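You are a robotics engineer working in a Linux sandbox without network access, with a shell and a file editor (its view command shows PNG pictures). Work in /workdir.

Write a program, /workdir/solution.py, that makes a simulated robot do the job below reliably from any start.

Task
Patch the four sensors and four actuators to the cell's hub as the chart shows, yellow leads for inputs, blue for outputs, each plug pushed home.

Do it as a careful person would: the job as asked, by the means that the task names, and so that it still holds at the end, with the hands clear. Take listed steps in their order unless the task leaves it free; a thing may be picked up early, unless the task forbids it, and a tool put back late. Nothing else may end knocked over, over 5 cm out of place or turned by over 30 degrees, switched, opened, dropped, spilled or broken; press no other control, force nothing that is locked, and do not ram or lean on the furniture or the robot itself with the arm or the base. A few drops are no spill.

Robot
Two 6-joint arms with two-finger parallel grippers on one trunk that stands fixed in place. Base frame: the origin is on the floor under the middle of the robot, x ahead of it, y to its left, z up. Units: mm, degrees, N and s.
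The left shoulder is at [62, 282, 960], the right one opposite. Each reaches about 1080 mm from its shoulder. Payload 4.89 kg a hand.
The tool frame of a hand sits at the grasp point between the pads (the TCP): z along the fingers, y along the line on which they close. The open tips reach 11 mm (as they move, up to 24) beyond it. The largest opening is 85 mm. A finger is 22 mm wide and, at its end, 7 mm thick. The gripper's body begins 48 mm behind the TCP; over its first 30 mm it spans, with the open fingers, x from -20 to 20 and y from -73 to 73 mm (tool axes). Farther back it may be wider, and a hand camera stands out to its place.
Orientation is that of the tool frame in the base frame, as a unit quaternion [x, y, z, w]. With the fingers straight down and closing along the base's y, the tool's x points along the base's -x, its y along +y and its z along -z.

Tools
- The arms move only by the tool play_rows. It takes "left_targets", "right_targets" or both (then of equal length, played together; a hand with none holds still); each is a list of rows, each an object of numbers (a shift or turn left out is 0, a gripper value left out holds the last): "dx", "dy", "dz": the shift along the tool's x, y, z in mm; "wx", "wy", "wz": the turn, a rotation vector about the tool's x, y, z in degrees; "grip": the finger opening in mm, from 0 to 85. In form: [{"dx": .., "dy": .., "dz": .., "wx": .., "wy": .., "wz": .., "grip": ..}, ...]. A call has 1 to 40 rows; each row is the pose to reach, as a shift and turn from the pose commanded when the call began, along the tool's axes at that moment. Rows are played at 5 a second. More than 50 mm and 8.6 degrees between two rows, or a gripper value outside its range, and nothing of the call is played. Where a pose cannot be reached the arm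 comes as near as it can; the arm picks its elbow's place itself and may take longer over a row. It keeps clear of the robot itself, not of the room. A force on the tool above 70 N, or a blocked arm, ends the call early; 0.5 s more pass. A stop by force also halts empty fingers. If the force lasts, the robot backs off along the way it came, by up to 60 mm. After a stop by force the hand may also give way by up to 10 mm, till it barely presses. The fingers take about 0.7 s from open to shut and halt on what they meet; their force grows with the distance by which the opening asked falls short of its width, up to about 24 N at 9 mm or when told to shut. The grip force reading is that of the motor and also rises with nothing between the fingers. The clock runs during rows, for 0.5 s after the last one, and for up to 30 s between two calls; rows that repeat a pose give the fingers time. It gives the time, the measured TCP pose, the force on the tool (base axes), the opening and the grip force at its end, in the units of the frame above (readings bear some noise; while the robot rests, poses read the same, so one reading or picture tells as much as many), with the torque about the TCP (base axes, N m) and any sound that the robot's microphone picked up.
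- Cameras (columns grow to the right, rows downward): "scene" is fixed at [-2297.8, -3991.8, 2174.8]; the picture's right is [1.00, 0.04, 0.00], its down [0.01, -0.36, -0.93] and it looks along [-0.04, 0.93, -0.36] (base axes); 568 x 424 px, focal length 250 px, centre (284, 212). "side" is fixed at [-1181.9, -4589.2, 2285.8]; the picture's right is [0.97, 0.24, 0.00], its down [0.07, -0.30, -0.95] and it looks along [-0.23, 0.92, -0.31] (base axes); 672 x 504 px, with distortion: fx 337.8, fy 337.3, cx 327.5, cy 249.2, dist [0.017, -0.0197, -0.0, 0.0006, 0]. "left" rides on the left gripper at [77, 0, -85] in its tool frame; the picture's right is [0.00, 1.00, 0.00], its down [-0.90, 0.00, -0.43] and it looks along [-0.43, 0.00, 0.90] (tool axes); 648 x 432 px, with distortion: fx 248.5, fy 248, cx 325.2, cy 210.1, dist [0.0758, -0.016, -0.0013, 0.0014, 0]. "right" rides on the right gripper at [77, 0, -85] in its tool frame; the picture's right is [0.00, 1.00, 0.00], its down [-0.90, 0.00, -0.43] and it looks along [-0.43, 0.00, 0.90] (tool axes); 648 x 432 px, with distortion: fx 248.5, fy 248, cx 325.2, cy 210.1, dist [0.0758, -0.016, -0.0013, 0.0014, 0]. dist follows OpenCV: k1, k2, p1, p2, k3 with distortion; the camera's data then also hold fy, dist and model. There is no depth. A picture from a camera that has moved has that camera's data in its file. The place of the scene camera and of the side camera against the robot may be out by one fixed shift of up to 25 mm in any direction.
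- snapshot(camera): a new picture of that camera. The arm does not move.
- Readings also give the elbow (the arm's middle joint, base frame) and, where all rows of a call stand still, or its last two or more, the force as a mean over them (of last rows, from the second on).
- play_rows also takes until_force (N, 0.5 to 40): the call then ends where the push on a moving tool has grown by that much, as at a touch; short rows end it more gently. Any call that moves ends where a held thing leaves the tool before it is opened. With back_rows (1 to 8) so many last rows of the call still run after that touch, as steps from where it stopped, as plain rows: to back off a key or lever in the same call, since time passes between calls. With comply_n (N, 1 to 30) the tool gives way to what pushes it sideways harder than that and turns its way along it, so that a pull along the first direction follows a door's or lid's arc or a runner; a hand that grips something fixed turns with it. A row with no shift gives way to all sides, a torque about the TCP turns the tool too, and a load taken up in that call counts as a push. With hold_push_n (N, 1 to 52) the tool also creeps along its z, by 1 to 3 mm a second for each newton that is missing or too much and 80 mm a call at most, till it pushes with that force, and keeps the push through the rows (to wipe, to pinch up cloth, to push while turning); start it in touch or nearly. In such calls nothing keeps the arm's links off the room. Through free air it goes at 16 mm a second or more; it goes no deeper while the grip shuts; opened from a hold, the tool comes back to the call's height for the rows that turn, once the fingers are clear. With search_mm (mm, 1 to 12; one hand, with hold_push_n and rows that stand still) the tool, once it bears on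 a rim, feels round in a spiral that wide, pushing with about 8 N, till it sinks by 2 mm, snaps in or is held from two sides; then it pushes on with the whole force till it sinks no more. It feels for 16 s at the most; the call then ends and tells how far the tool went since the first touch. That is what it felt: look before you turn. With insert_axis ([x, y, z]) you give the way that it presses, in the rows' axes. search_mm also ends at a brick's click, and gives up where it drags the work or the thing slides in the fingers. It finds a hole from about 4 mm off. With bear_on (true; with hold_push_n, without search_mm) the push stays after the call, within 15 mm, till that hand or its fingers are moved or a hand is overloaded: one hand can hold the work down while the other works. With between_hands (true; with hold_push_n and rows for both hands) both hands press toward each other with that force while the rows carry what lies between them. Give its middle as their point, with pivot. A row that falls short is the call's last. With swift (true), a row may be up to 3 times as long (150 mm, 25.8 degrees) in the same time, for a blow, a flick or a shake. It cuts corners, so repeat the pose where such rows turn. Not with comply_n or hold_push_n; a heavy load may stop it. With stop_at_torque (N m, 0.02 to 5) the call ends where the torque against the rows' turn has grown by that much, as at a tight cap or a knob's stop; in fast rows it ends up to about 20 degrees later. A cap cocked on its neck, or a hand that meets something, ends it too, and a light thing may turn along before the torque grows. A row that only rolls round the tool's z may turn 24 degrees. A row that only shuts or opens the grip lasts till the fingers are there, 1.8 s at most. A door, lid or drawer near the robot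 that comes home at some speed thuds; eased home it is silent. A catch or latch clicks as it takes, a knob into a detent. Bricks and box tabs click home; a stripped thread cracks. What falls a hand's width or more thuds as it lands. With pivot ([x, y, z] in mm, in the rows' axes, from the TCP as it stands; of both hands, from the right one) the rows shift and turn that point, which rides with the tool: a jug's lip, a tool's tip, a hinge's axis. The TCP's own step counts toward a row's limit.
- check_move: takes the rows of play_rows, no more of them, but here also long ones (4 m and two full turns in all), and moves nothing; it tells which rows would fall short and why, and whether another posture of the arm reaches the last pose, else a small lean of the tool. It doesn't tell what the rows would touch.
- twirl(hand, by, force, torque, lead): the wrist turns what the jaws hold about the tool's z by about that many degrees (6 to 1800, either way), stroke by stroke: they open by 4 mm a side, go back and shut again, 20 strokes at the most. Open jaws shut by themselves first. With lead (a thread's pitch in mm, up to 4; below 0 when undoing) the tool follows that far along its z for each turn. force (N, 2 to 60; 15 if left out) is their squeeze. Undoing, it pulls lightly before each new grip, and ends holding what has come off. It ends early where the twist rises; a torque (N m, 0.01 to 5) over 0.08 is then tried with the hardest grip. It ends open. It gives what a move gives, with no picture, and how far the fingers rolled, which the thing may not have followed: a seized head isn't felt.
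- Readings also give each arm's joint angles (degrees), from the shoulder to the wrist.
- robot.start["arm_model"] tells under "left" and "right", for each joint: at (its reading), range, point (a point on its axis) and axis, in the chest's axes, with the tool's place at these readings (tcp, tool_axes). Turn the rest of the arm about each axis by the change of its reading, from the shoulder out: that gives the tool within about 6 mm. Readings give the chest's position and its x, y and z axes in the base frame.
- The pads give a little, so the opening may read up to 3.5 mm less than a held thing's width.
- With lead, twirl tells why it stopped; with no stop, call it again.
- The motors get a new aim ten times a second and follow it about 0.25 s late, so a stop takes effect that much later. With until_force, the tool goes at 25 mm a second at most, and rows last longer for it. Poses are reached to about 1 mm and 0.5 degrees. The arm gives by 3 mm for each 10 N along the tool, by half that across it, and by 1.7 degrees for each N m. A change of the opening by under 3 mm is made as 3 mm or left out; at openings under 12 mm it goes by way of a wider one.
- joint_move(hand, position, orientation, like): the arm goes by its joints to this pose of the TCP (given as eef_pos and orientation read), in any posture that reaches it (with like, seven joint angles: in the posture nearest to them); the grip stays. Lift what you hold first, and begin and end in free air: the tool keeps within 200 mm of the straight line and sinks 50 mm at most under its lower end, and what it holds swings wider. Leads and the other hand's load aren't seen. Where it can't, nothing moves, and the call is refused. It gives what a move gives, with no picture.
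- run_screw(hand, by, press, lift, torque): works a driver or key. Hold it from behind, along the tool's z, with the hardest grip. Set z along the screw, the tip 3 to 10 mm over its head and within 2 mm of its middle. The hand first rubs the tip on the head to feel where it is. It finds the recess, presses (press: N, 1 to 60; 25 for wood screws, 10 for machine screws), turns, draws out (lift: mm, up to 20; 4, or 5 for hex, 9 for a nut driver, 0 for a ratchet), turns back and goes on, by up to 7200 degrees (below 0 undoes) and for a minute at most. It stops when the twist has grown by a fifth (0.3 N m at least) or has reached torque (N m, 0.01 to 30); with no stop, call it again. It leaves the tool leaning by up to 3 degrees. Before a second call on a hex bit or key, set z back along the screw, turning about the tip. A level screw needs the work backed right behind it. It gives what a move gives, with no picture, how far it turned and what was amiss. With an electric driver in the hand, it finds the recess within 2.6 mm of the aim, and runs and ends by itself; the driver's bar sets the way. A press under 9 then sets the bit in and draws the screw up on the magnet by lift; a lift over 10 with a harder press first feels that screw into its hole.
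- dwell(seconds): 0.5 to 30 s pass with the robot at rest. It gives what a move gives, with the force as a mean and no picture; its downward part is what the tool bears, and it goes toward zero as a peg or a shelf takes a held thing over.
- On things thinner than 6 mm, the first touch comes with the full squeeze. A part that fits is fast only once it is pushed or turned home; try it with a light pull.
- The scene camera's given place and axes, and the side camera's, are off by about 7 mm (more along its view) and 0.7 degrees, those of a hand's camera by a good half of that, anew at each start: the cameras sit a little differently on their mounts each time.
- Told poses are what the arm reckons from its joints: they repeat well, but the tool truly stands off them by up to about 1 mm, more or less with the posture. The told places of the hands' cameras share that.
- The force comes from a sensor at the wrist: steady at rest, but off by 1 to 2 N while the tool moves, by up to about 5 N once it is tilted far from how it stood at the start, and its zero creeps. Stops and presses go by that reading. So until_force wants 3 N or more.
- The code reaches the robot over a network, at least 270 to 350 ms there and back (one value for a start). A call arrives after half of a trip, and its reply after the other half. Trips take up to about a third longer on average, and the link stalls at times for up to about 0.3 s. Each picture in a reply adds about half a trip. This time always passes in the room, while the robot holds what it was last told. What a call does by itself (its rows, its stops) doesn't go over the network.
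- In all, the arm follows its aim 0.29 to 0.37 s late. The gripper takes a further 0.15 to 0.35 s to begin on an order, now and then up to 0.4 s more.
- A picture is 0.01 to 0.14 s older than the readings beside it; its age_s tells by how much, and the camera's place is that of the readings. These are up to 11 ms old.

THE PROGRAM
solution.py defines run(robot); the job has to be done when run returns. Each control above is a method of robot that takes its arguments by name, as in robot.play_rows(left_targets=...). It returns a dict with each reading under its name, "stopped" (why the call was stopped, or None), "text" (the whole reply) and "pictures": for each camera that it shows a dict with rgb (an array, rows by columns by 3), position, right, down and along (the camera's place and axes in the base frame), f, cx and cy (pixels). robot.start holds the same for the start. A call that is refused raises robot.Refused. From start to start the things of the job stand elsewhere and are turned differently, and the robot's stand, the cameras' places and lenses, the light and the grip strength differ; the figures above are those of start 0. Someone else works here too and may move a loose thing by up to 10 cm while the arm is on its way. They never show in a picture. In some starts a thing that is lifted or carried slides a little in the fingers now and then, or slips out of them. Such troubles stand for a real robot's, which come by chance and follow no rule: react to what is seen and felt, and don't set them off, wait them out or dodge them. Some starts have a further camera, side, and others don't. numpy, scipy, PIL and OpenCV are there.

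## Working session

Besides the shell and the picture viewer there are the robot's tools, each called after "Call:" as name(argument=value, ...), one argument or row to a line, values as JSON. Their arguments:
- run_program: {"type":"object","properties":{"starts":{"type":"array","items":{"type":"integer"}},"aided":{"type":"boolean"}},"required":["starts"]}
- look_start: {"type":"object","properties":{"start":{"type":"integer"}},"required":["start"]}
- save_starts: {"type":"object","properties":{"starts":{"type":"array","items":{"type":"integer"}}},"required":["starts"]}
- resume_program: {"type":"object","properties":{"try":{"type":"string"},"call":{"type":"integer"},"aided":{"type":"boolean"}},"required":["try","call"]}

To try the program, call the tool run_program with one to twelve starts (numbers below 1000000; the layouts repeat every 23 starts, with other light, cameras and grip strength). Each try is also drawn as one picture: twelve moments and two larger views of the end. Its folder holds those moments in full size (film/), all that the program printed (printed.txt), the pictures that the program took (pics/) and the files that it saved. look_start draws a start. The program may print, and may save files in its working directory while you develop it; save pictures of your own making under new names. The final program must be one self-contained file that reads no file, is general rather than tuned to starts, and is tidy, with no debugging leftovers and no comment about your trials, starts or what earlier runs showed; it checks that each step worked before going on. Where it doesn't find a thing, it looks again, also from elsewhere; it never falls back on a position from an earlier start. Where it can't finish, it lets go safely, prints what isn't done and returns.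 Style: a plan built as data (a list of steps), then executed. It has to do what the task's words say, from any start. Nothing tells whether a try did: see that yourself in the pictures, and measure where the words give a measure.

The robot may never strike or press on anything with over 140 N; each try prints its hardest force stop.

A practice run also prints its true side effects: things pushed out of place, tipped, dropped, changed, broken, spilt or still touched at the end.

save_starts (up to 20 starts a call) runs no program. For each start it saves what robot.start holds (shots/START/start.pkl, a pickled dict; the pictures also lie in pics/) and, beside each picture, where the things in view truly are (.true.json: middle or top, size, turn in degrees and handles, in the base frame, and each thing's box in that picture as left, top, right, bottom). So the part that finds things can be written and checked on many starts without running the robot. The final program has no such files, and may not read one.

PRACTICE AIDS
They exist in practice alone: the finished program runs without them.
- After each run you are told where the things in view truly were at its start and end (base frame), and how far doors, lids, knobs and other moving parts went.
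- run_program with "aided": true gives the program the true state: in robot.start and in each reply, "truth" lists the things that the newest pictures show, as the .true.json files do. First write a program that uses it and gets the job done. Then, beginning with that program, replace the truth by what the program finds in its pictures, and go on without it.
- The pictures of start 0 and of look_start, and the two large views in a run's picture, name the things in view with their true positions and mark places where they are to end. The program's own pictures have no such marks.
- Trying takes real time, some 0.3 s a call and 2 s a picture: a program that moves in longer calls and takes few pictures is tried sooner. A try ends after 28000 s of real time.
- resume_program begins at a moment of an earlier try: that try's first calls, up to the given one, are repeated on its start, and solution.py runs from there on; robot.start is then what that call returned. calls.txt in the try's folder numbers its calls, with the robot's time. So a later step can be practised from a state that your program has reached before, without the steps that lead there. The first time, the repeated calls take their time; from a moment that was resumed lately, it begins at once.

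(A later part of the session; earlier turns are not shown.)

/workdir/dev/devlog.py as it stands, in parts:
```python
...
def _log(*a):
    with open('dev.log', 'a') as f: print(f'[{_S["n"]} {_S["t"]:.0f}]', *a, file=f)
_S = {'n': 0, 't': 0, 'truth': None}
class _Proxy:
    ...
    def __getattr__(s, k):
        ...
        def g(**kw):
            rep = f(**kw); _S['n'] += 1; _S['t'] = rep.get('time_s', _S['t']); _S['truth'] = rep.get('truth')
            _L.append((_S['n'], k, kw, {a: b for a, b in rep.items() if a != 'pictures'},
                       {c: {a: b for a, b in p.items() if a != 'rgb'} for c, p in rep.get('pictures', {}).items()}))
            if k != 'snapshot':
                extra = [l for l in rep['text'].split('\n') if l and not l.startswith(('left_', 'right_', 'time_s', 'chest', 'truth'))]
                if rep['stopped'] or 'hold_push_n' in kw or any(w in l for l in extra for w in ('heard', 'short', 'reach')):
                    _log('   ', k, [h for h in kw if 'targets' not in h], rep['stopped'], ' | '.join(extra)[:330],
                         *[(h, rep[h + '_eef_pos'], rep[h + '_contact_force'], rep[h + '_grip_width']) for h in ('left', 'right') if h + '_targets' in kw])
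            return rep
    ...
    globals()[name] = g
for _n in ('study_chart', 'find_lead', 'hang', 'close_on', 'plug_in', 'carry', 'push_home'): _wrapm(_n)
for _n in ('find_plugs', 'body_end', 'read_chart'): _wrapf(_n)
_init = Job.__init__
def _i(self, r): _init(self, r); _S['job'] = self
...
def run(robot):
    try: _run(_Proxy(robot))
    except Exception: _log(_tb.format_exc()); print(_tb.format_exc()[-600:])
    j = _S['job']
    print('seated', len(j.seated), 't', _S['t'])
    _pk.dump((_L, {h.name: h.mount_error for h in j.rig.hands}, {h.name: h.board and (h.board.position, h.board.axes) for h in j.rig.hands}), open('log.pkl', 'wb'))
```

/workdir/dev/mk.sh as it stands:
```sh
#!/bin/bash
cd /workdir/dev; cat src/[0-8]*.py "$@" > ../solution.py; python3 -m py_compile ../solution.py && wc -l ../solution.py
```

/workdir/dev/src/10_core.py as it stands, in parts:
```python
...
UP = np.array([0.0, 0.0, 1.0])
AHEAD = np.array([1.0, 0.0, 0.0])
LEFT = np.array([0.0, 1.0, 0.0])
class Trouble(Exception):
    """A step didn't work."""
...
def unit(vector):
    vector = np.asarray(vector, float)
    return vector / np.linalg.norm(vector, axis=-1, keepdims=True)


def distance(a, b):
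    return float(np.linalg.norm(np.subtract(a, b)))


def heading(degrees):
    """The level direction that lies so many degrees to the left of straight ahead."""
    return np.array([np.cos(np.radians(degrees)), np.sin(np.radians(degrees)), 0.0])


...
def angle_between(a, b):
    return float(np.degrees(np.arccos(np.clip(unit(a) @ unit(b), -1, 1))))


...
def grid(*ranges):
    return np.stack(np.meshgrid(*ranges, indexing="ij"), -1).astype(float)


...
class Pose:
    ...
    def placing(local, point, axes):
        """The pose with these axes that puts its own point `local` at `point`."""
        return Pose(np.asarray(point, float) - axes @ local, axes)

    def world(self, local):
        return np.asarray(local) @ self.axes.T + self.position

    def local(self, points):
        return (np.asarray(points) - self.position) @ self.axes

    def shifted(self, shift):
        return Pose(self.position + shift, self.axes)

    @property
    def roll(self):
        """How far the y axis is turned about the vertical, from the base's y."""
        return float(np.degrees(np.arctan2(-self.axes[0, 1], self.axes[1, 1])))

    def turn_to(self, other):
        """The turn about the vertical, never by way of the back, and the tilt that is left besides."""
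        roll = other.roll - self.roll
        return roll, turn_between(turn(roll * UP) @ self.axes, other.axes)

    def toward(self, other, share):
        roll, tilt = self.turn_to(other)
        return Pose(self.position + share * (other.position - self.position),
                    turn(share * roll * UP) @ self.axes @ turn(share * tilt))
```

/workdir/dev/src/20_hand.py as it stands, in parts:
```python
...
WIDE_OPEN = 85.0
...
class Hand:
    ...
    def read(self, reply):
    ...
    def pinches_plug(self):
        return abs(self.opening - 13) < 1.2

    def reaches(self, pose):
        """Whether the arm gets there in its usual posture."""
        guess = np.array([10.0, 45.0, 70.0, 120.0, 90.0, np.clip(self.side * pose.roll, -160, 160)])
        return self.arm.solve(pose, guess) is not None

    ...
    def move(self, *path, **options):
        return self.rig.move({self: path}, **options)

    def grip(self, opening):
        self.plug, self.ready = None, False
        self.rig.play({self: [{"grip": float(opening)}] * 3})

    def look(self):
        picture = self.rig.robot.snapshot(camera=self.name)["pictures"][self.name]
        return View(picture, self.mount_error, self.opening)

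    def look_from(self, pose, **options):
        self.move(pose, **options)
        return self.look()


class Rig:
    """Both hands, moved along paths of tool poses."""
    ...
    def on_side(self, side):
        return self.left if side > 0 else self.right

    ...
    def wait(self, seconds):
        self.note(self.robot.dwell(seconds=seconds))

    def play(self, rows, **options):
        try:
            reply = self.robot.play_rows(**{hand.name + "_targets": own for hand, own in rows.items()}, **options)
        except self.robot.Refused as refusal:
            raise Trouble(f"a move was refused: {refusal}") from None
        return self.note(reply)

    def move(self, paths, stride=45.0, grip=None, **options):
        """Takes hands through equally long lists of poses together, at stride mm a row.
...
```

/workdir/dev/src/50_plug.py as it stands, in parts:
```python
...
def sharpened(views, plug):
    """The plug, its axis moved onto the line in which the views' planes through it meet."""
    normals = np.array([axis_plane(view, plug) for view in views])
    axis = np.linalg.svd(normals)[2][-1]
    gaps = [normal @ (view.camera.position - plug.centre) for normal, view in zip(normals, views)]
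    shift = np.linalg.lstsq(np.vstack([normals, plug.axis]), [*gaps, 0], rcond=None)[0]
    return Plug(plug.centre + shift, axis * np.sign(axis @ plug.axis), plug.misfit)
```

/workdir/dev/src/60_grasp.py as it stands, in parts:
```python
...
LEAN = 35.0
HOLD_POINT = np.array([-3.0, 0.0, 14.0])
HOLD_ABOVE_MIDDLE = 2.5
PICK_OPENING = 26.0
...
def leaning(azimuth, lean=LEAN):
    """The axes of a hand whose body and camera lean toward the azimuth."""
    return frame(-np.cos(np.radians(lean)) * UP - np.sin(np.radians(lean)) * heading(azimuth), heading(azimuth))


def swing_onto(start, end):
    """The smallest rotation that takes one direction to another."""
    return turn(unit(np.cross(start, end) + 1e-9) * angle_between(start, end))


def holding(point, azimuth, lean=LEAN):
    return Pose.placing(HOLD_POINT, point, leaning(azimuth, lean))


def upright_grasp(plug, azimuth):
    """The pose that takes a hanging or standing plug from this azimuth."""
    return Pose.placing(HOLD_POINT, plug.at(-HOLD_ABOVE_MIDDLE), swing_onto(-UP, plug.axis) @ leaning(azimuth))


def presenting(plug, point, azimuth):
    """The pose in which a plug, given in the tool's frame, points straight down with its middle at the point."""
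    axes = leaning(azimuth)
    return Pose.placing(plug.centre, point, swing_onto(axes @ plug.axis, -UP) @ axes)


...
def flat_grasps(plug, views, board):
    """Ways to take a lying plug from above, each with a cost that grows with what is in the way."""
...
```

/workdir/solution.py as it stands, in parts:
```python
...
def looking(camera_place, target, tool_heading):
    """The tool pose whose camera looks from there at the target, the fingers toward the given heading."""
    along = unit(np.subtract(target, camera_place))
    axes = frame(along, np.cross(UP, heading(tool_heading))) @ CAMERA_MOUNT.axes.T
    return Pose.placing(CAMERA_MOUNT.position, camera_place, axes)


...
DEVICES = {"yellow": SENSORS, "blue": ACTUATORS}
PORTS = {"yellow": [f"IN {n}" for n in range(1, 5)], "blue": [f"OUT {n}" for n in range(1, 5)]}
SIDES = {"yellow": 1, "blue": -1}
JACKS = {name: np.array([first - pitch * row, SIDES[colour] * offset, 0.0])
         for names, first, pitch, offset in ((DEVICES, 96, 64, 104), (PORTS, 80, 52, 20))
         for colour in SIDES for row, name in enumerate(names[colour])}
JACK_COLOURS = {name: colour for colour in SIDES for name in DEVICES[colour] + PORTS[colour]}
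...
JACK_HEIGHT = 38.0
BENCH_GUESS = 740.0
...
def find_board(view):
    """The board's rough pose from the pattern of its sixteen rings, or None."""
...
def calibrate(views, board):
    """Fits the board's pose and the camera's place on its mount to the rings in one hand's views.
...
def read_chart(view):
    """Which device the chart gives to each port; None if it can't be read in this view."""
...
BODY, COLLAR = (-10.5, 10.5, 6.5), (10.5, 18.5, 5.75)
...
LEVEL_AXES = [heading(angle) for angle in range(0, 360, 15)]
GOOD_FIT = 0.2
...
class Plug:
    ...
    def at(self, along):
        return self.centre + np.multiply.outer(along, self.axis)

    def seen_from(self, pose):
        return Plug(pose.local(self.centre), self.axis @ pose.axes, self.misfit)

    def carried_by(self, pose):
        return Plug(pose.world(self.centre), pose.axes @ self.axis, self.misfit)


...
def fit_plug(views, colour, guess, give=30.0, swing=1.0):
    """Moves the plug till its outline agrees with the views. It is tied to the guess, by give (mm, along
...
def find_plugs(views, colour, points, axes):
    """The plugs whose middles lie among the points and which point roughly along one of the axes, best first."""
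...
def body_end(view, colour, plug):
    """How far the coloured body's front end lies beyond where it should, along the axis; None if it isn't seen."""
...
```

```bash
cd /workdir/dev; python3 - <<'EOF'
s=open('src/60_grasp.py').read()
a=s.index("def upright_grasp"); b=s.index("def presenting")
s=s[:a]+'''def upright_grasp(plug, azimuth):
    """The pose that takes a hanging or standing plug from this azimuth, leaning clear of its cord."""
    lean = LEAN + np.clip(90 - angle_between(plug.axis, heading(azimuth)), 0, 7)
    return Pose.placing(HOLD_POINT, plug.at(-HOLD_ABOVE_MIDDLE), swing_onto(-UP, plug.axis) @ leaning(azimuth, lean))


'''+s[b:]
open('src/60_grasp.py','w').write(s)
s=open('src/10_core.py').read()
s=s.replace('''    @property
    def roll''','''    def at_height(self, height):
        return self.shifted((height - self.position[2]) * UP)

    def at_least(self, height):
        return self.at_height(max(height, self.position[2]))

    @property
    def roll''')
open('src/10_core.py','w').write(s)
EOF
cat > src/70_job.py <<'EOF'


# ---------------------------------------------------------------- the job

TRAVEL_HEIGHT = 985.0
HANGING_HEIGHT = 850.0
SEATED_HEIGHT = COLLAR[1]
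# Views as (camera's place, target, heading of the fingers); y and the heading count toward the hand's own side.
BOARD_VIEWS = [((-220, 0, 290), (30, 0, 0), 0), ((-200, -70, 150), (70, 20, 0), 20), ((-150, 0, 95), (100, 0, 0), 0),
               ((-130, 150, 130), (30, -60, 0), -50), ((-50, 70, 210), (-40, -20, 0), -85)]
CHART_VIEWS = [((20, 0, 230), (330, 0, 120), 0), ((-30, 40, 200), (330, 0, 130), 0),
               ((20, -60, 230), (330, -60, 120), 0), ((20, 80, 230), (330, 80, 120), 0),
               ((-100, 0, 260), (330, 0, 150), 0)]
LEAD_VIEWS = [((-130, 280, 270), (-40, 280, -38), 0), ((-10, 280, 270), (120, 280, -38), 0),
              ((-130, 460, 270), (0, 460, -38), 0), ((-130, 70, 290), (-30, 70, 0), 0),
              ((-220, 200, 270), (-170, 200, -38), 0)]
CHECK_VIEWS = [((-30, 290, 130), (0, 40, 0), -85), ((-130, 240, 140), (10, 40, 0), -55),
               ((40, 270, 150), (10, 40, 0), -95), ((-240, 70, 150), (0, 50, 0), -5)]
# The hand-over keeps the cord nearly straight, so that no loop can catch on a gripper. Each stage gives the
# holder's place from the hanging spot and the giver's place from the holder, as (toward the giver, up).
HAND_OVER = [((-40, 40), (170, 170)), ((-60, 130), (225, 0)), ((-50, 190), (174, -121)), ((-40, 220), (110, -180))]


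class Job:
    """The steps of the job. Each does nothing if its end is already reached, and raises Trouble if it fails."""

    def __init__(self, robot):
        self.rig = Rig(robot)
        self.board = None
        self.wiring = {}
        self.seated = set()
        self.inspected = set()
        self.missed = []

    # ------------------------------------------------------------ places and ways

    def view_pose(self, hand, view, shift=0.0):
        place, target, turned = view
        middle = np.array([825.0, 0.0, BENCH_GUESS + JACK_HEIGHT]) if self.board is None else self.board.position
        mirror = [1, hand.side, 1]
        return looking(middle + np.multiply(place, mirror) + shift * LEFT, middle + np.multiply(target, mirror),
                       hand.side * turned)

    def hanging_spot(self, colour):
        """Where a lead's free plug is to hang: over the bench, beside the board."""
        side = SIDES[colour]
        return np.array([self.board.position[0] - 105, side * min(side * self.board.position[1] + 280, 370),
                         HANGING_HEIGHT])

    def hand_for(self, jack):
        """The hand on a device's own side serves it; the other one reaches over to the hub."""
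        colour = JACK_COLOURS[jack]
        return self.rig.on_side(SIDES[colour] if jack in DEVICES[colour] else -SIDES[colour])

    def jack_azimuth(self, jack):
        return 180 - self.hand_for(jack).side * (65 if jack in DEVICES[JACK_COLOURS[jack]] else 5)

    def seated_plug(self, hand, jack):
        return Plug(hand.board.world(JACKS[jack]) + SEATED_HEIGHT * UP, -UP)

    def over_jack(self, jack, height):
        """The pose that holds the plug for this jack so high over its place in it."""
        hand = self.hand_for(jack)
        return presenting(hand.plug, self.seated_plug(hand, jack).at(-height), self.jack_azimuth(jack))

    def holders(self):
        return [hand for hand in self.rig.hands if hand.plug]

    def park(self, *hands):
        paths = {hand: [hand.pose.at_least(TRAVEL_HEIGHT), holding([540, hand.side * 400, 1030], 180, 10)]
                 for hand in hands}
        paths = {hand: path for hand, path in paths.items() if distance(hand.pose.position, path[1].position) > 20}
        if paths:
            self.rig.move(paths, grip=WIDE_OPEN)

    @staticmethod
    def travel(hand, goal, **options):
        """Goes up, across above the cords on the board, and down to the goal."""
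        hand.move(hand.pose.at_least(TRAVEL_HEIGHT), goal.at_least(TRAVEL_HEIGHT), goal, **options)

    # ------------------------------------------------------------ getting to know the cell

    def survey(self, hand):
        """Finds the board, and from its jacks how the hand's camera sits."""
        self.park(self.rig.other(hand))
        for shift in (0, 150, -150):
            if self.board is None:
                self.board = find_board(hand.look_from(self.view_pose(hand, BOARD_VIEWS[0], shift), grip=WIDE_OPEN))
        if self.board is None:
            raise Trouble("the board isn't in sight")
        views = [hand.look_from(self.view_pose(hand, view), grip=WIDE_OPEN) for view in BOARD_VIEWS]
        board, mount_error, good = calibrate(views, self.board)
        if not good:
            raise Trouble("the jacks aren't where the board has them")
        self.board, hand.board, hand.mount_error = board, board, mount_error

    def study_chart(self):
        hand = self.rig.on_side(self.board.position[1] - 20)
        self.park(self.rig.other(hand))
        for pose in filter(hand.reaches, (self.view_pose(hand, view) for view in CHART_VIEWS)):
            self.travel(hand, pose, grip=WIDE_OPEN)
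            self.wiring = read_chart(hand.look())
            if self.wiring:
                return
        raise Trouble("the chart can't be read")

    # ------------------------------------------------------------ taking a lead

    def find_lead(self, colour):
        """The hand, the views, the plug and the grasp for the loose lead that is easiest to take."""
        for side, view in product((SIDES[colour], -SIDES[colour]), LEAD_VIEWS):
            hand = self.rig.on_side(side)
            poses = [self.view_pose(hand, view, shift * side) for shift in (-40, 40)]
            if not all(map(hand.reaches, poses)):
                continue
            self.park(self.rig.other(hand))
            self.travel(hand, poses[0], grip=WIDE_OPEN)
            views = [hand.look(), hand.look_from(poses[1])]
            region = self.board.position + grid(np.arange(-270, 200, 3), side * (view[1][1] + np.arange(-260, 260, 3)),
                                                np.arange(4, 54, 3) - JACK_HEIGHT)
            choices = [(cost + 15 * sum(distance(plug.centre, spot) < 15 for spot in self.missed), plug, pose)
                       for plug in find_plugs(views, colour, region, LEVEL_AXES)
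                       if plug.misfit < GOOD_FIT and abs(plug.axis[2]) < 0.6
                       for cost, pose in flat_grasps(plug, views, hand.board)]
            for _, plug, pose in sorted(choices, key=lambda choice: choice[0]):
                if hand.reaches(pose) and hand.reaches(pose.shifted(200 * UP)):
                    return hand, views, plug, pose
        raise Trouble(f"no loose {colour} lead is in sight and in reach")

    def take_lead(self, jacks):
        """Picks a lead up by one plug, unless one is already in hand or in one of the jacks."""
        if self.holders() or self.seated.intersection(jacks):
            return
        colour = JACK_COLOURS[jacks[0]]
        hand, views, plug, grasp = self.find_lead(colour)
        self.missed.append(plug.centre)
        self.travel(hand, grasp.shifted(55 * UP), grip=50)
        views.append(hand.look())
        now = fit_plug(views[-1:], colour, plug, give=np.array([30, 30, 0.1]), swing=np.array([1, 1, 0.005]))
        if now.misfit > 1.5 * GOOD_FIT or distance(now.centre, plug.centre) > 4 or now.axis @ plug.axis < 0.97:
            raise Trouble("the plug no longer lies where it was seen")
        grasp = grasp.shifted(fit_plug(views, colour, plug).centre - plug.centre)
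        hand.move(grasp.shifted(22 * UP), stride=12, grip=PICK_OPENING)
        hand.move(grasp, stride=6, until_force=8)
        if distance(hand.pose.position, grasp.position) < 4:
            hand.grip(0)
        if not hand.pinches_plug():
            hand.grip(PICK_OPENING)
            hand.move(hand.pose.shifted(60 * UP), stride=20)
            raise Trouble("the fingers didn't get the plug")
        hand.plug = now.seen_from(hand.pose)
        self.missed.pop()

    @staticmethod
    def hanging_from(hand, point):
        """The pose that holds the hand's plug at the point, with the cord leaving toward the other hand."""
        return holding(point, 180 - hand.side * 90, 0) if hand.holds_flat() else holding(point, 180 - hand.side * 75)

    def hang(self, holder, spot):
        """Lets the lead hang from the holder alone, with its free plug at the spot."""
        giver = self.rig.other(holder)
        away, here = giver.side * LEFT, holder.pose
        goal = self.hanging_from(holder, spot + (275 * UP - 66 * away if holder.holds_flat() else 220 * UP - 40 * away))
        if giver.plug:
            stages = HAND_OVER[giver.pose.position[2] < here.position[2] + 100:]
            span = 1.0 if giver.holds_flat() else 0.87
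            places = [(spot + np.dot(own, [away, UP]), span * np.dot(apart, [away, UP])) for own, apart in stages]
            self.rig.move({holder: [self.hanging_from(holder, place) for place, _ in places],
                           giver: [self.hanging_from(giver, place + apart) for place, apart in places]}, stride=25)
            giver.grip(50)
            giver.move(giver.pose.shifted(50 * away + 40 * UP))
        elif distance(here.position[:2], spot[:2]) > 200 or abs(self.board.local(here.position)[1]) < 195:
            self.park(giver)
            holder.move(here.at_least(goal.position[2] + 80), goal.shifted(80 * UP), stride=25)
        elif here.position[2] < goal.position[2] - 130:
            holder.move(here.at_least(950).toward(goal.shifted(-150 * UP), 0.5), goal.shifted(-130 * UP), stride=30)
        if distance(holder.pose.position, goal.position) > 5:
            holder.move(goal, stride=14)

    def shake_loose(self, holder):
        """Tips the holder over, so that a cord that lies on it slides off."""
        here = holder.pose
        tipped = holding(here.position + 30 * UP, 180 - holder.side * 90, -50)
        while not holder.reaches(tipped) and distance(tipped.position, here.position) > 5:
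            tipped = here.toward(tipped, 0.85)
        holder.move(tipped)
        self.rig.wait(1.0)
        holder.move(here)

    def catch(self, hand, colour):
        """Takes the lead's other plug upright, as it hangs from the other hand."""
        holder, spot = self.rig.other(hand), self.hanging_spot(colour)
        if hand.ready or holder.plug is None:
            return
        self.hang(holder, spot)
        azimuth = 180 - hand.side * (70 if hand.side == SIDES[colour] else 45)
        span = np.arange(-70, 71, 2.5)
        for attempt in range(5):
            poses = [holding(spot + 70 * heading(azimuth + turned) + 45 * UP, azimuth + turned)
                     for turned in (hand.side * 25, -hand.side * 25)]
            if distance(hand.pose.position, poses[0].position) > 170:
                self.travel(hand, poses[0], grip=WIDE_OPEN)
            else:
                hand.move(poses[0], grip=WIDE_OPEN)
            views = [hand.look(), hand.look_from(poses[1])]
            if holder.plug is None:
                raise Trouble("the lead slipped out of the fingers")
            found = [plug for plug in find_plugs(views, colour, spot + grid(span, span, span), [-UP])
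                     if plug.axis[2] < -0.85]
            if found:
                rough = min(found, key=lambda plug: distance(plug.centre, spot) + 200 * plug.misfit)
                spot = rough.centre
                views.append(hand.look_from(upright_grasp(rough, azimuth).shifted(35 * heading(azimuth)), grip=44))
                later = fit_plug(views[1:], colour, rough)
                if later.misfit < GOOD_FIT and distance(later.centre, rough.centre) < 1.5:
                    return self.close_on(hand, colour, sharpened(views, fit_plug(views, colour, later)), azimuth)
            elif attempt == 2:
                hand.move(hand.pose.shifted(80 * heading(azimuth)))
                self.shake_loose(holder)
            self.rig.wait(1.5)
        self.lay_down(colour)
        raise Trouble("no plug hung still where it could be taken")

    def close_on(self, hand, colour, plug, azimuth):
        """Grips an upright plug and notes how it sits in the fingers."""
        hand.move(upright_grasp(plug, azimuth), stride=15)
        hand.grip(0)
        if hand.pinches_plug():
            held = plug.seen_from(hand.pose)
            held = Plug(held.centre * [1, 0, 1], unit(held.axis * [1, 0, 1]))
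            slide = body_end(hand.look(), colour, held.carried_by(hand.pose))
            if slide is not None and abs(slide) < 2:
                hand.plug, hand.ready = Plug(held.at(slide), held.axis), True
                return
        hand.grip(44)
        hand.move(hand.pose.shifted(50 * heading(azimuth)), stride=20)
        raise Trouble("the fingers didn't get the plug")

    @staticmethod
    def still_ready(hand, colour):
        """Whether the plug still sits in the fingers as it was taken."""
        if hand.ready:
            slide = body_end(hand.look(), colour, hand.plug.carried_by(hand.pose))
            hand.ready = slide is not None and abs(slide) < 1.8
        return hand.ready

    def lay_down(self, colour):
        """Lays the lead in hand on the bench beside the board."""
        holder, spot = max(self.holders(), key=lambda hand: hand.side * SIDES[colour]), self.hanging_spot(colour)
        if len(self.holders()) == 2:
            self.hang(holder, spot)
        self.park(self.rig.other(holder))
        self.hang(holder, spot)
        bench = self.board.position[2] - JACK_HEIGHT
        ahead = holder.pose.shifted(120 * AHEAD)
        holder.move(ahead, ahead.shifted((bench + 15 - HANGING_HEIGHT) * UP),
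                    holder.pose.shifted(-40 * AHEAD).at_height(bench + 50), stride=25)
        holder.grip(50)
        holder.move(holder.pose.shifted(40 * holder.side * LEFT + 60 * UP))
        self.park(holder)

    # ------------------------------------------------------------ plugging in

    def carry(self, jacks):
        """Brings both plugs over their jacks, the second one a little aside."""
        if self.seated.intersection(jacks):
            return
        (port, device), colour = jacks, JACK_COLOURS[jacks[0]]
        first, second = map(self.hand_for, jacks)
        if not (first.ready and second.ready):
            raise Trouble("the plugs aren't both in hand")
        gap = JACKS[device][0] - JACKS[port][0]
        aside = second.side * 40 * LEFT + (np.clip(gap, -90, 90) - gap) * AHEAD
        goals = {first: self.over_jack(port, 35), second: self.over_jack(device, 75).shifted(aside)}
        middle, paths = (first.pose.position + second.pose.position) / 2, {}
        for hand, goal in goals.items():
            level = Pose(middle + hand.side * 97 * LEFT, hand.pose.axes).at_height(TRAVEL_HEIGHT)
            paths[hand] = [hand.pose.toward(level, 0.5).shifted(hand.side * 20 * LEFT), level,
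                           goal.at_height(TRAVEL_HEIGHT), goal]
        self.rig.move(paths, stride=30)
        if not all([self.still_ready(hand, colour) for hand in goals]):
            raise Trouble("a plug has moved in the fingers")

    def plug_in(self, jack):
        """Pushes a plug home in the jack, lets go and backs away."""
        hand, colour = self.hand_for(jack), JACK_COLOURS[jack]
        if jack in self.seated:
            return
        for _ in range(3):
            if hand.ready:
                hand.move(self.over_jack(jack, 30), stride=20)
            if not self.still_ready(hand, colour):
                break
            hand.move(self.over_jack(jack, PIN[1] - PIN[0] + 3), stride=10)
            if self.push_home(hand):
                hand.grip(24)
                hand.move(hand.pose.shifted(25 * heading(self.jack_azimuth(jack)) + 20 * UP), stride=15)
                if self.is_home(hand.look(), hand, jack):
                    self.seated.add(jack)
                self.back_away(hand)
                if jack in self.seated:
                    return
        hand.ready = False
        raise Trouble(f"the plug didn't go home in {jack}")

    def push_home(self, hand):
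        """Feels for the hole and presses; tells whether the plug snapped in."""
        for options in ({"hold_push_n": 24, "search_mm": 5}, {"hold_push_n": 28}):
            reply = self.rig.play({hand: [{"dx": 0}] * 6}, insert_axis=(-UP @ hand.pose.axes).tolist(), **options)
            if "snap" in reply["text"].partition("heard")[2]:
                return True
        return False

    def is_home(self, view, hand, jack):
        sunk = body_end(view, JACK_COLOURS[jack], self.seated_plug(hand, jack))
        return sunk is not None and abs(sunk) < 2.5

    def back_away(self, hand):
        """Leaves the cords on the board, ready to stop if one of them catches on the hand."""
        back = hand.pose.shifted(-60 * hand.pose.axes[:, 2])
        hand.move(back, back.at_least(TRAVEL_HEIGHT - 40), stride=20, until_force=8)
        self.park(hand)

    def unplug(self, jacks):
        """Makes ready for a new try: draws a single seated plug out again if its partner can't follow it."""
        seated = self.seated.intersection(jacks)
        if len(seated) == 2 or any(hand.ready for hand in self.holders()) and len(seated) == 1:
            return
        for jack in seated:
            hand, azimuth = self.hand_for(jack), self.jack_azimuth(jack)
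            for other in self.holders():
                other.move(other.pose.shifted(other.side * 40 * LEFT).at_least(self.board.position[2] + 90), stride=20)
            if not self.holders():
                self.park(self.rig.other(hand))
            plug = self.seated_plug(hand, jack)
            grasp = upright_grasp(plug, azimuth)
            self.travel(hand, grasp.shifted(-60 * grasp.axes[:, 2]), grip=PICK_OPENING)
            self.close_on(hand, JACK_COLOURS[jack], plug, azimuth)
            self.seated.remove(jack)
            hand.move(hand.pose.shifted(25 * UP), stride=4)
            self.still_ready(hand, JACK_COLOURS[jack])
        over_board = [hand for hand in self.holders() if abs(self.board.local(hand.pose.position)[1]) < 195]
        if over_board:
            self.rig.move({hand: [hand.pose.at_least(TRAVEL_HEIGHT)] for hand in over_board}, stride=25)

    def let_go(self, jacks):
        """Gives a lead up: leaves it on the bench, or on the board if one of its plugs is in."""
        if self.holders() and not self.seated.intersection(jacks):
            self.unplug(jacks)
            self.lay_down(JACK_COLOURS[jacks[0]])
        for hand in self.holders():
            hand.grip(24)
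            self.back_away(hand)
        self.park(*self.rig.hands)

    def inspect(self):
        """Looks at every seated plug once more, and forgets those that aren't home."""
        if self.seated == self.inspected:
            return
        doubtful = set(self.seated)
        for hand in self.rig.hands:
            self.park(self.rig.other(hand))
            for pose in filter(hand.reaches, (self.view_pose(hand, view) for view in CHECK_VIEWS)):
                if any(SIDES[JACK_COLOURS[jack]] == hand.side for jack in doubtful):
                    self.travel(hand, pose, grip=WIDE_OPEN)
                    view = hand.look()
                    doubtful = {jack for jack in doubtful if not self.is_home(view, hand, jack)}
        self.seated -= doubtful
        self.inspected = set(self.seated)
EOF
cat > src/80_plan.py <<'EOF'


# ---------------------------------------------------------------- the plan

@dataclass
class Task:
    """Steps, each an action with its arguments. After trouble they are taken again from the first;
    if the tries run out, the fallback steps follow."""
    name: str
    steps: list
    tries: int
    fallback: list = ()


def opening_plan(job):
    return [*(Task(f"find the board with the {hand.name} hand", [(job.survey, hand)], 3) for hand in job.rig.hands),
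            Task("read the chart", [(job.study_chart,)], 2)]


def patching_plan(job):
    """A task for each lead, from the hub's far row to its near one, so that no cord is in the way.
    They come again after each inspection, where only those that it found wanting have anything to do."""
    leads = []
    for row, colour in product(range(4), SIDES):
        jacks = port, device = PORTS[colour][row], job.wiring[PORTS[colour][row]]
        steps = [(job.unplug, jacks), (job.take_lead, jacks),
                 (job.catch, job.hand_for(port), colour), (job.catch, job.hand_for(device), colour),
                 (job.carry, jacks), (job.plug_in, port), (job.plug_in, device)]
        leads.append(Task(f"patch {device} to {port}", steps, 8, [(job.let_go, jacks)]))
    return [*leads, Task("inspect the board", [(job.inspect,)], 2)] * 3


def take_steps(name, steps):
    try:
        for action, *arguments in steps:
            action(*arguments)
    except Trouble as trouble:
        print(f"{name}: {trouble}")
        return False
    return True


def execute(task):
    if any(take_steps(task.name, task.steps) for _ in range(task.tries)):
        return True
    any(take_steps(task.name, task.fallback) for _ in range(3))
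    return False


def run(robot):
    job = Job(robot)
    if all(map(execute, opening_plan(job))):
        for task in patching_plan(job):
            execute(task)
    execute(Task("clear the hands", [(job.park, *job.rig.hands)], 3))
    missing = [jack for jack in JACKS if jack not in job.seated]
    print(f"Not done: no plug is home in {', '.join(missing)}." if missing else "All eight leads are patched.")
EOF
python3 - <<'EOF'
s=open('src/20_hand.py').read()
s=s.replace('''    def reaches(self, pose):''','''    def holds_flat(self):
        """Whether the plug lies across the fingertips, as it was taken from the bench."""
        return self.plug.axis[2] < 0.4

    def reaches(self, pose):''')
open('src/20_hand.py','w').write(s)
s=open('devlog.py').read()
s=s.replace("('study_chart', 'find_lead', 'hang', 'close_on', 'plug_in', 'carry', 'push_home')","('find_lead', 'hang', 'close_on', 'push_home', 'shake_loose', 'lay_down', 'let_go')")
s=s.replace("if l and not l.startswith(('left_', 'right_', 'time_s', 'chest', 'truth'))]","if l and not l.startswith(('left_', 'right_', 'time_s', 'chest', 'truth', 'stopped', 'left joints', 'right joints'))]")
s=s.replace("_log('   ', k, [h for h in kw if 'targets' not in h], rep['stopped'],","_log('   ', k, [h for h in kw if 'targets' not in h], str(rep['stopped']).replace('; the commanded pose is now the measured one', ''),")
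s=s.replace("_init = Job.__init__","""_sr = Job.still_ready
def _still(hand, colour):
    r = _sr(hand, colour)
    t = [t for t in _S['truth'] or [] if 'plug' in t['name'] and distance(t['centre'], hand.pose.position) < 45]
    if hand.plug: _log('   ready', hand.name, r, hand.opening, [(hand.pose.local(x['centre']) - hand.plug.at(4.5), x['tilt']) for x in t])
    return r
Job.still_ready = staticmethod(_still)
_ts = take_steps
def take_steps(name, steps):
    import io, contextlib
    b = io.StringIO(); n = _S['n']
    with contextlib.redirect_stdout(b): r = _ts(name, steps)
    if _S['n'] != n: _log('== TASK', name, r, b.getvalue().strip())
    _S['tr'] = _S.get('tr', 0) + (not r)
    if _S['tr'] > 25 or _S['t'] > 1900: raise RuntimeError('too long')
    return r
_init = Job.__init__""")
s=s.replace("print('seated', len(j.seated), 't', _S['t'])","print('seated', len(j.seated), 't', _S['t'], 'troubles', _S.get('tr'))")
open('devlog.py','w').write(s)
EOF
./mk.sh devlog.py; python3 -m pyflakes ../solution.py 2>/dev/null | head
```

```text
1296 ../solution.py
```

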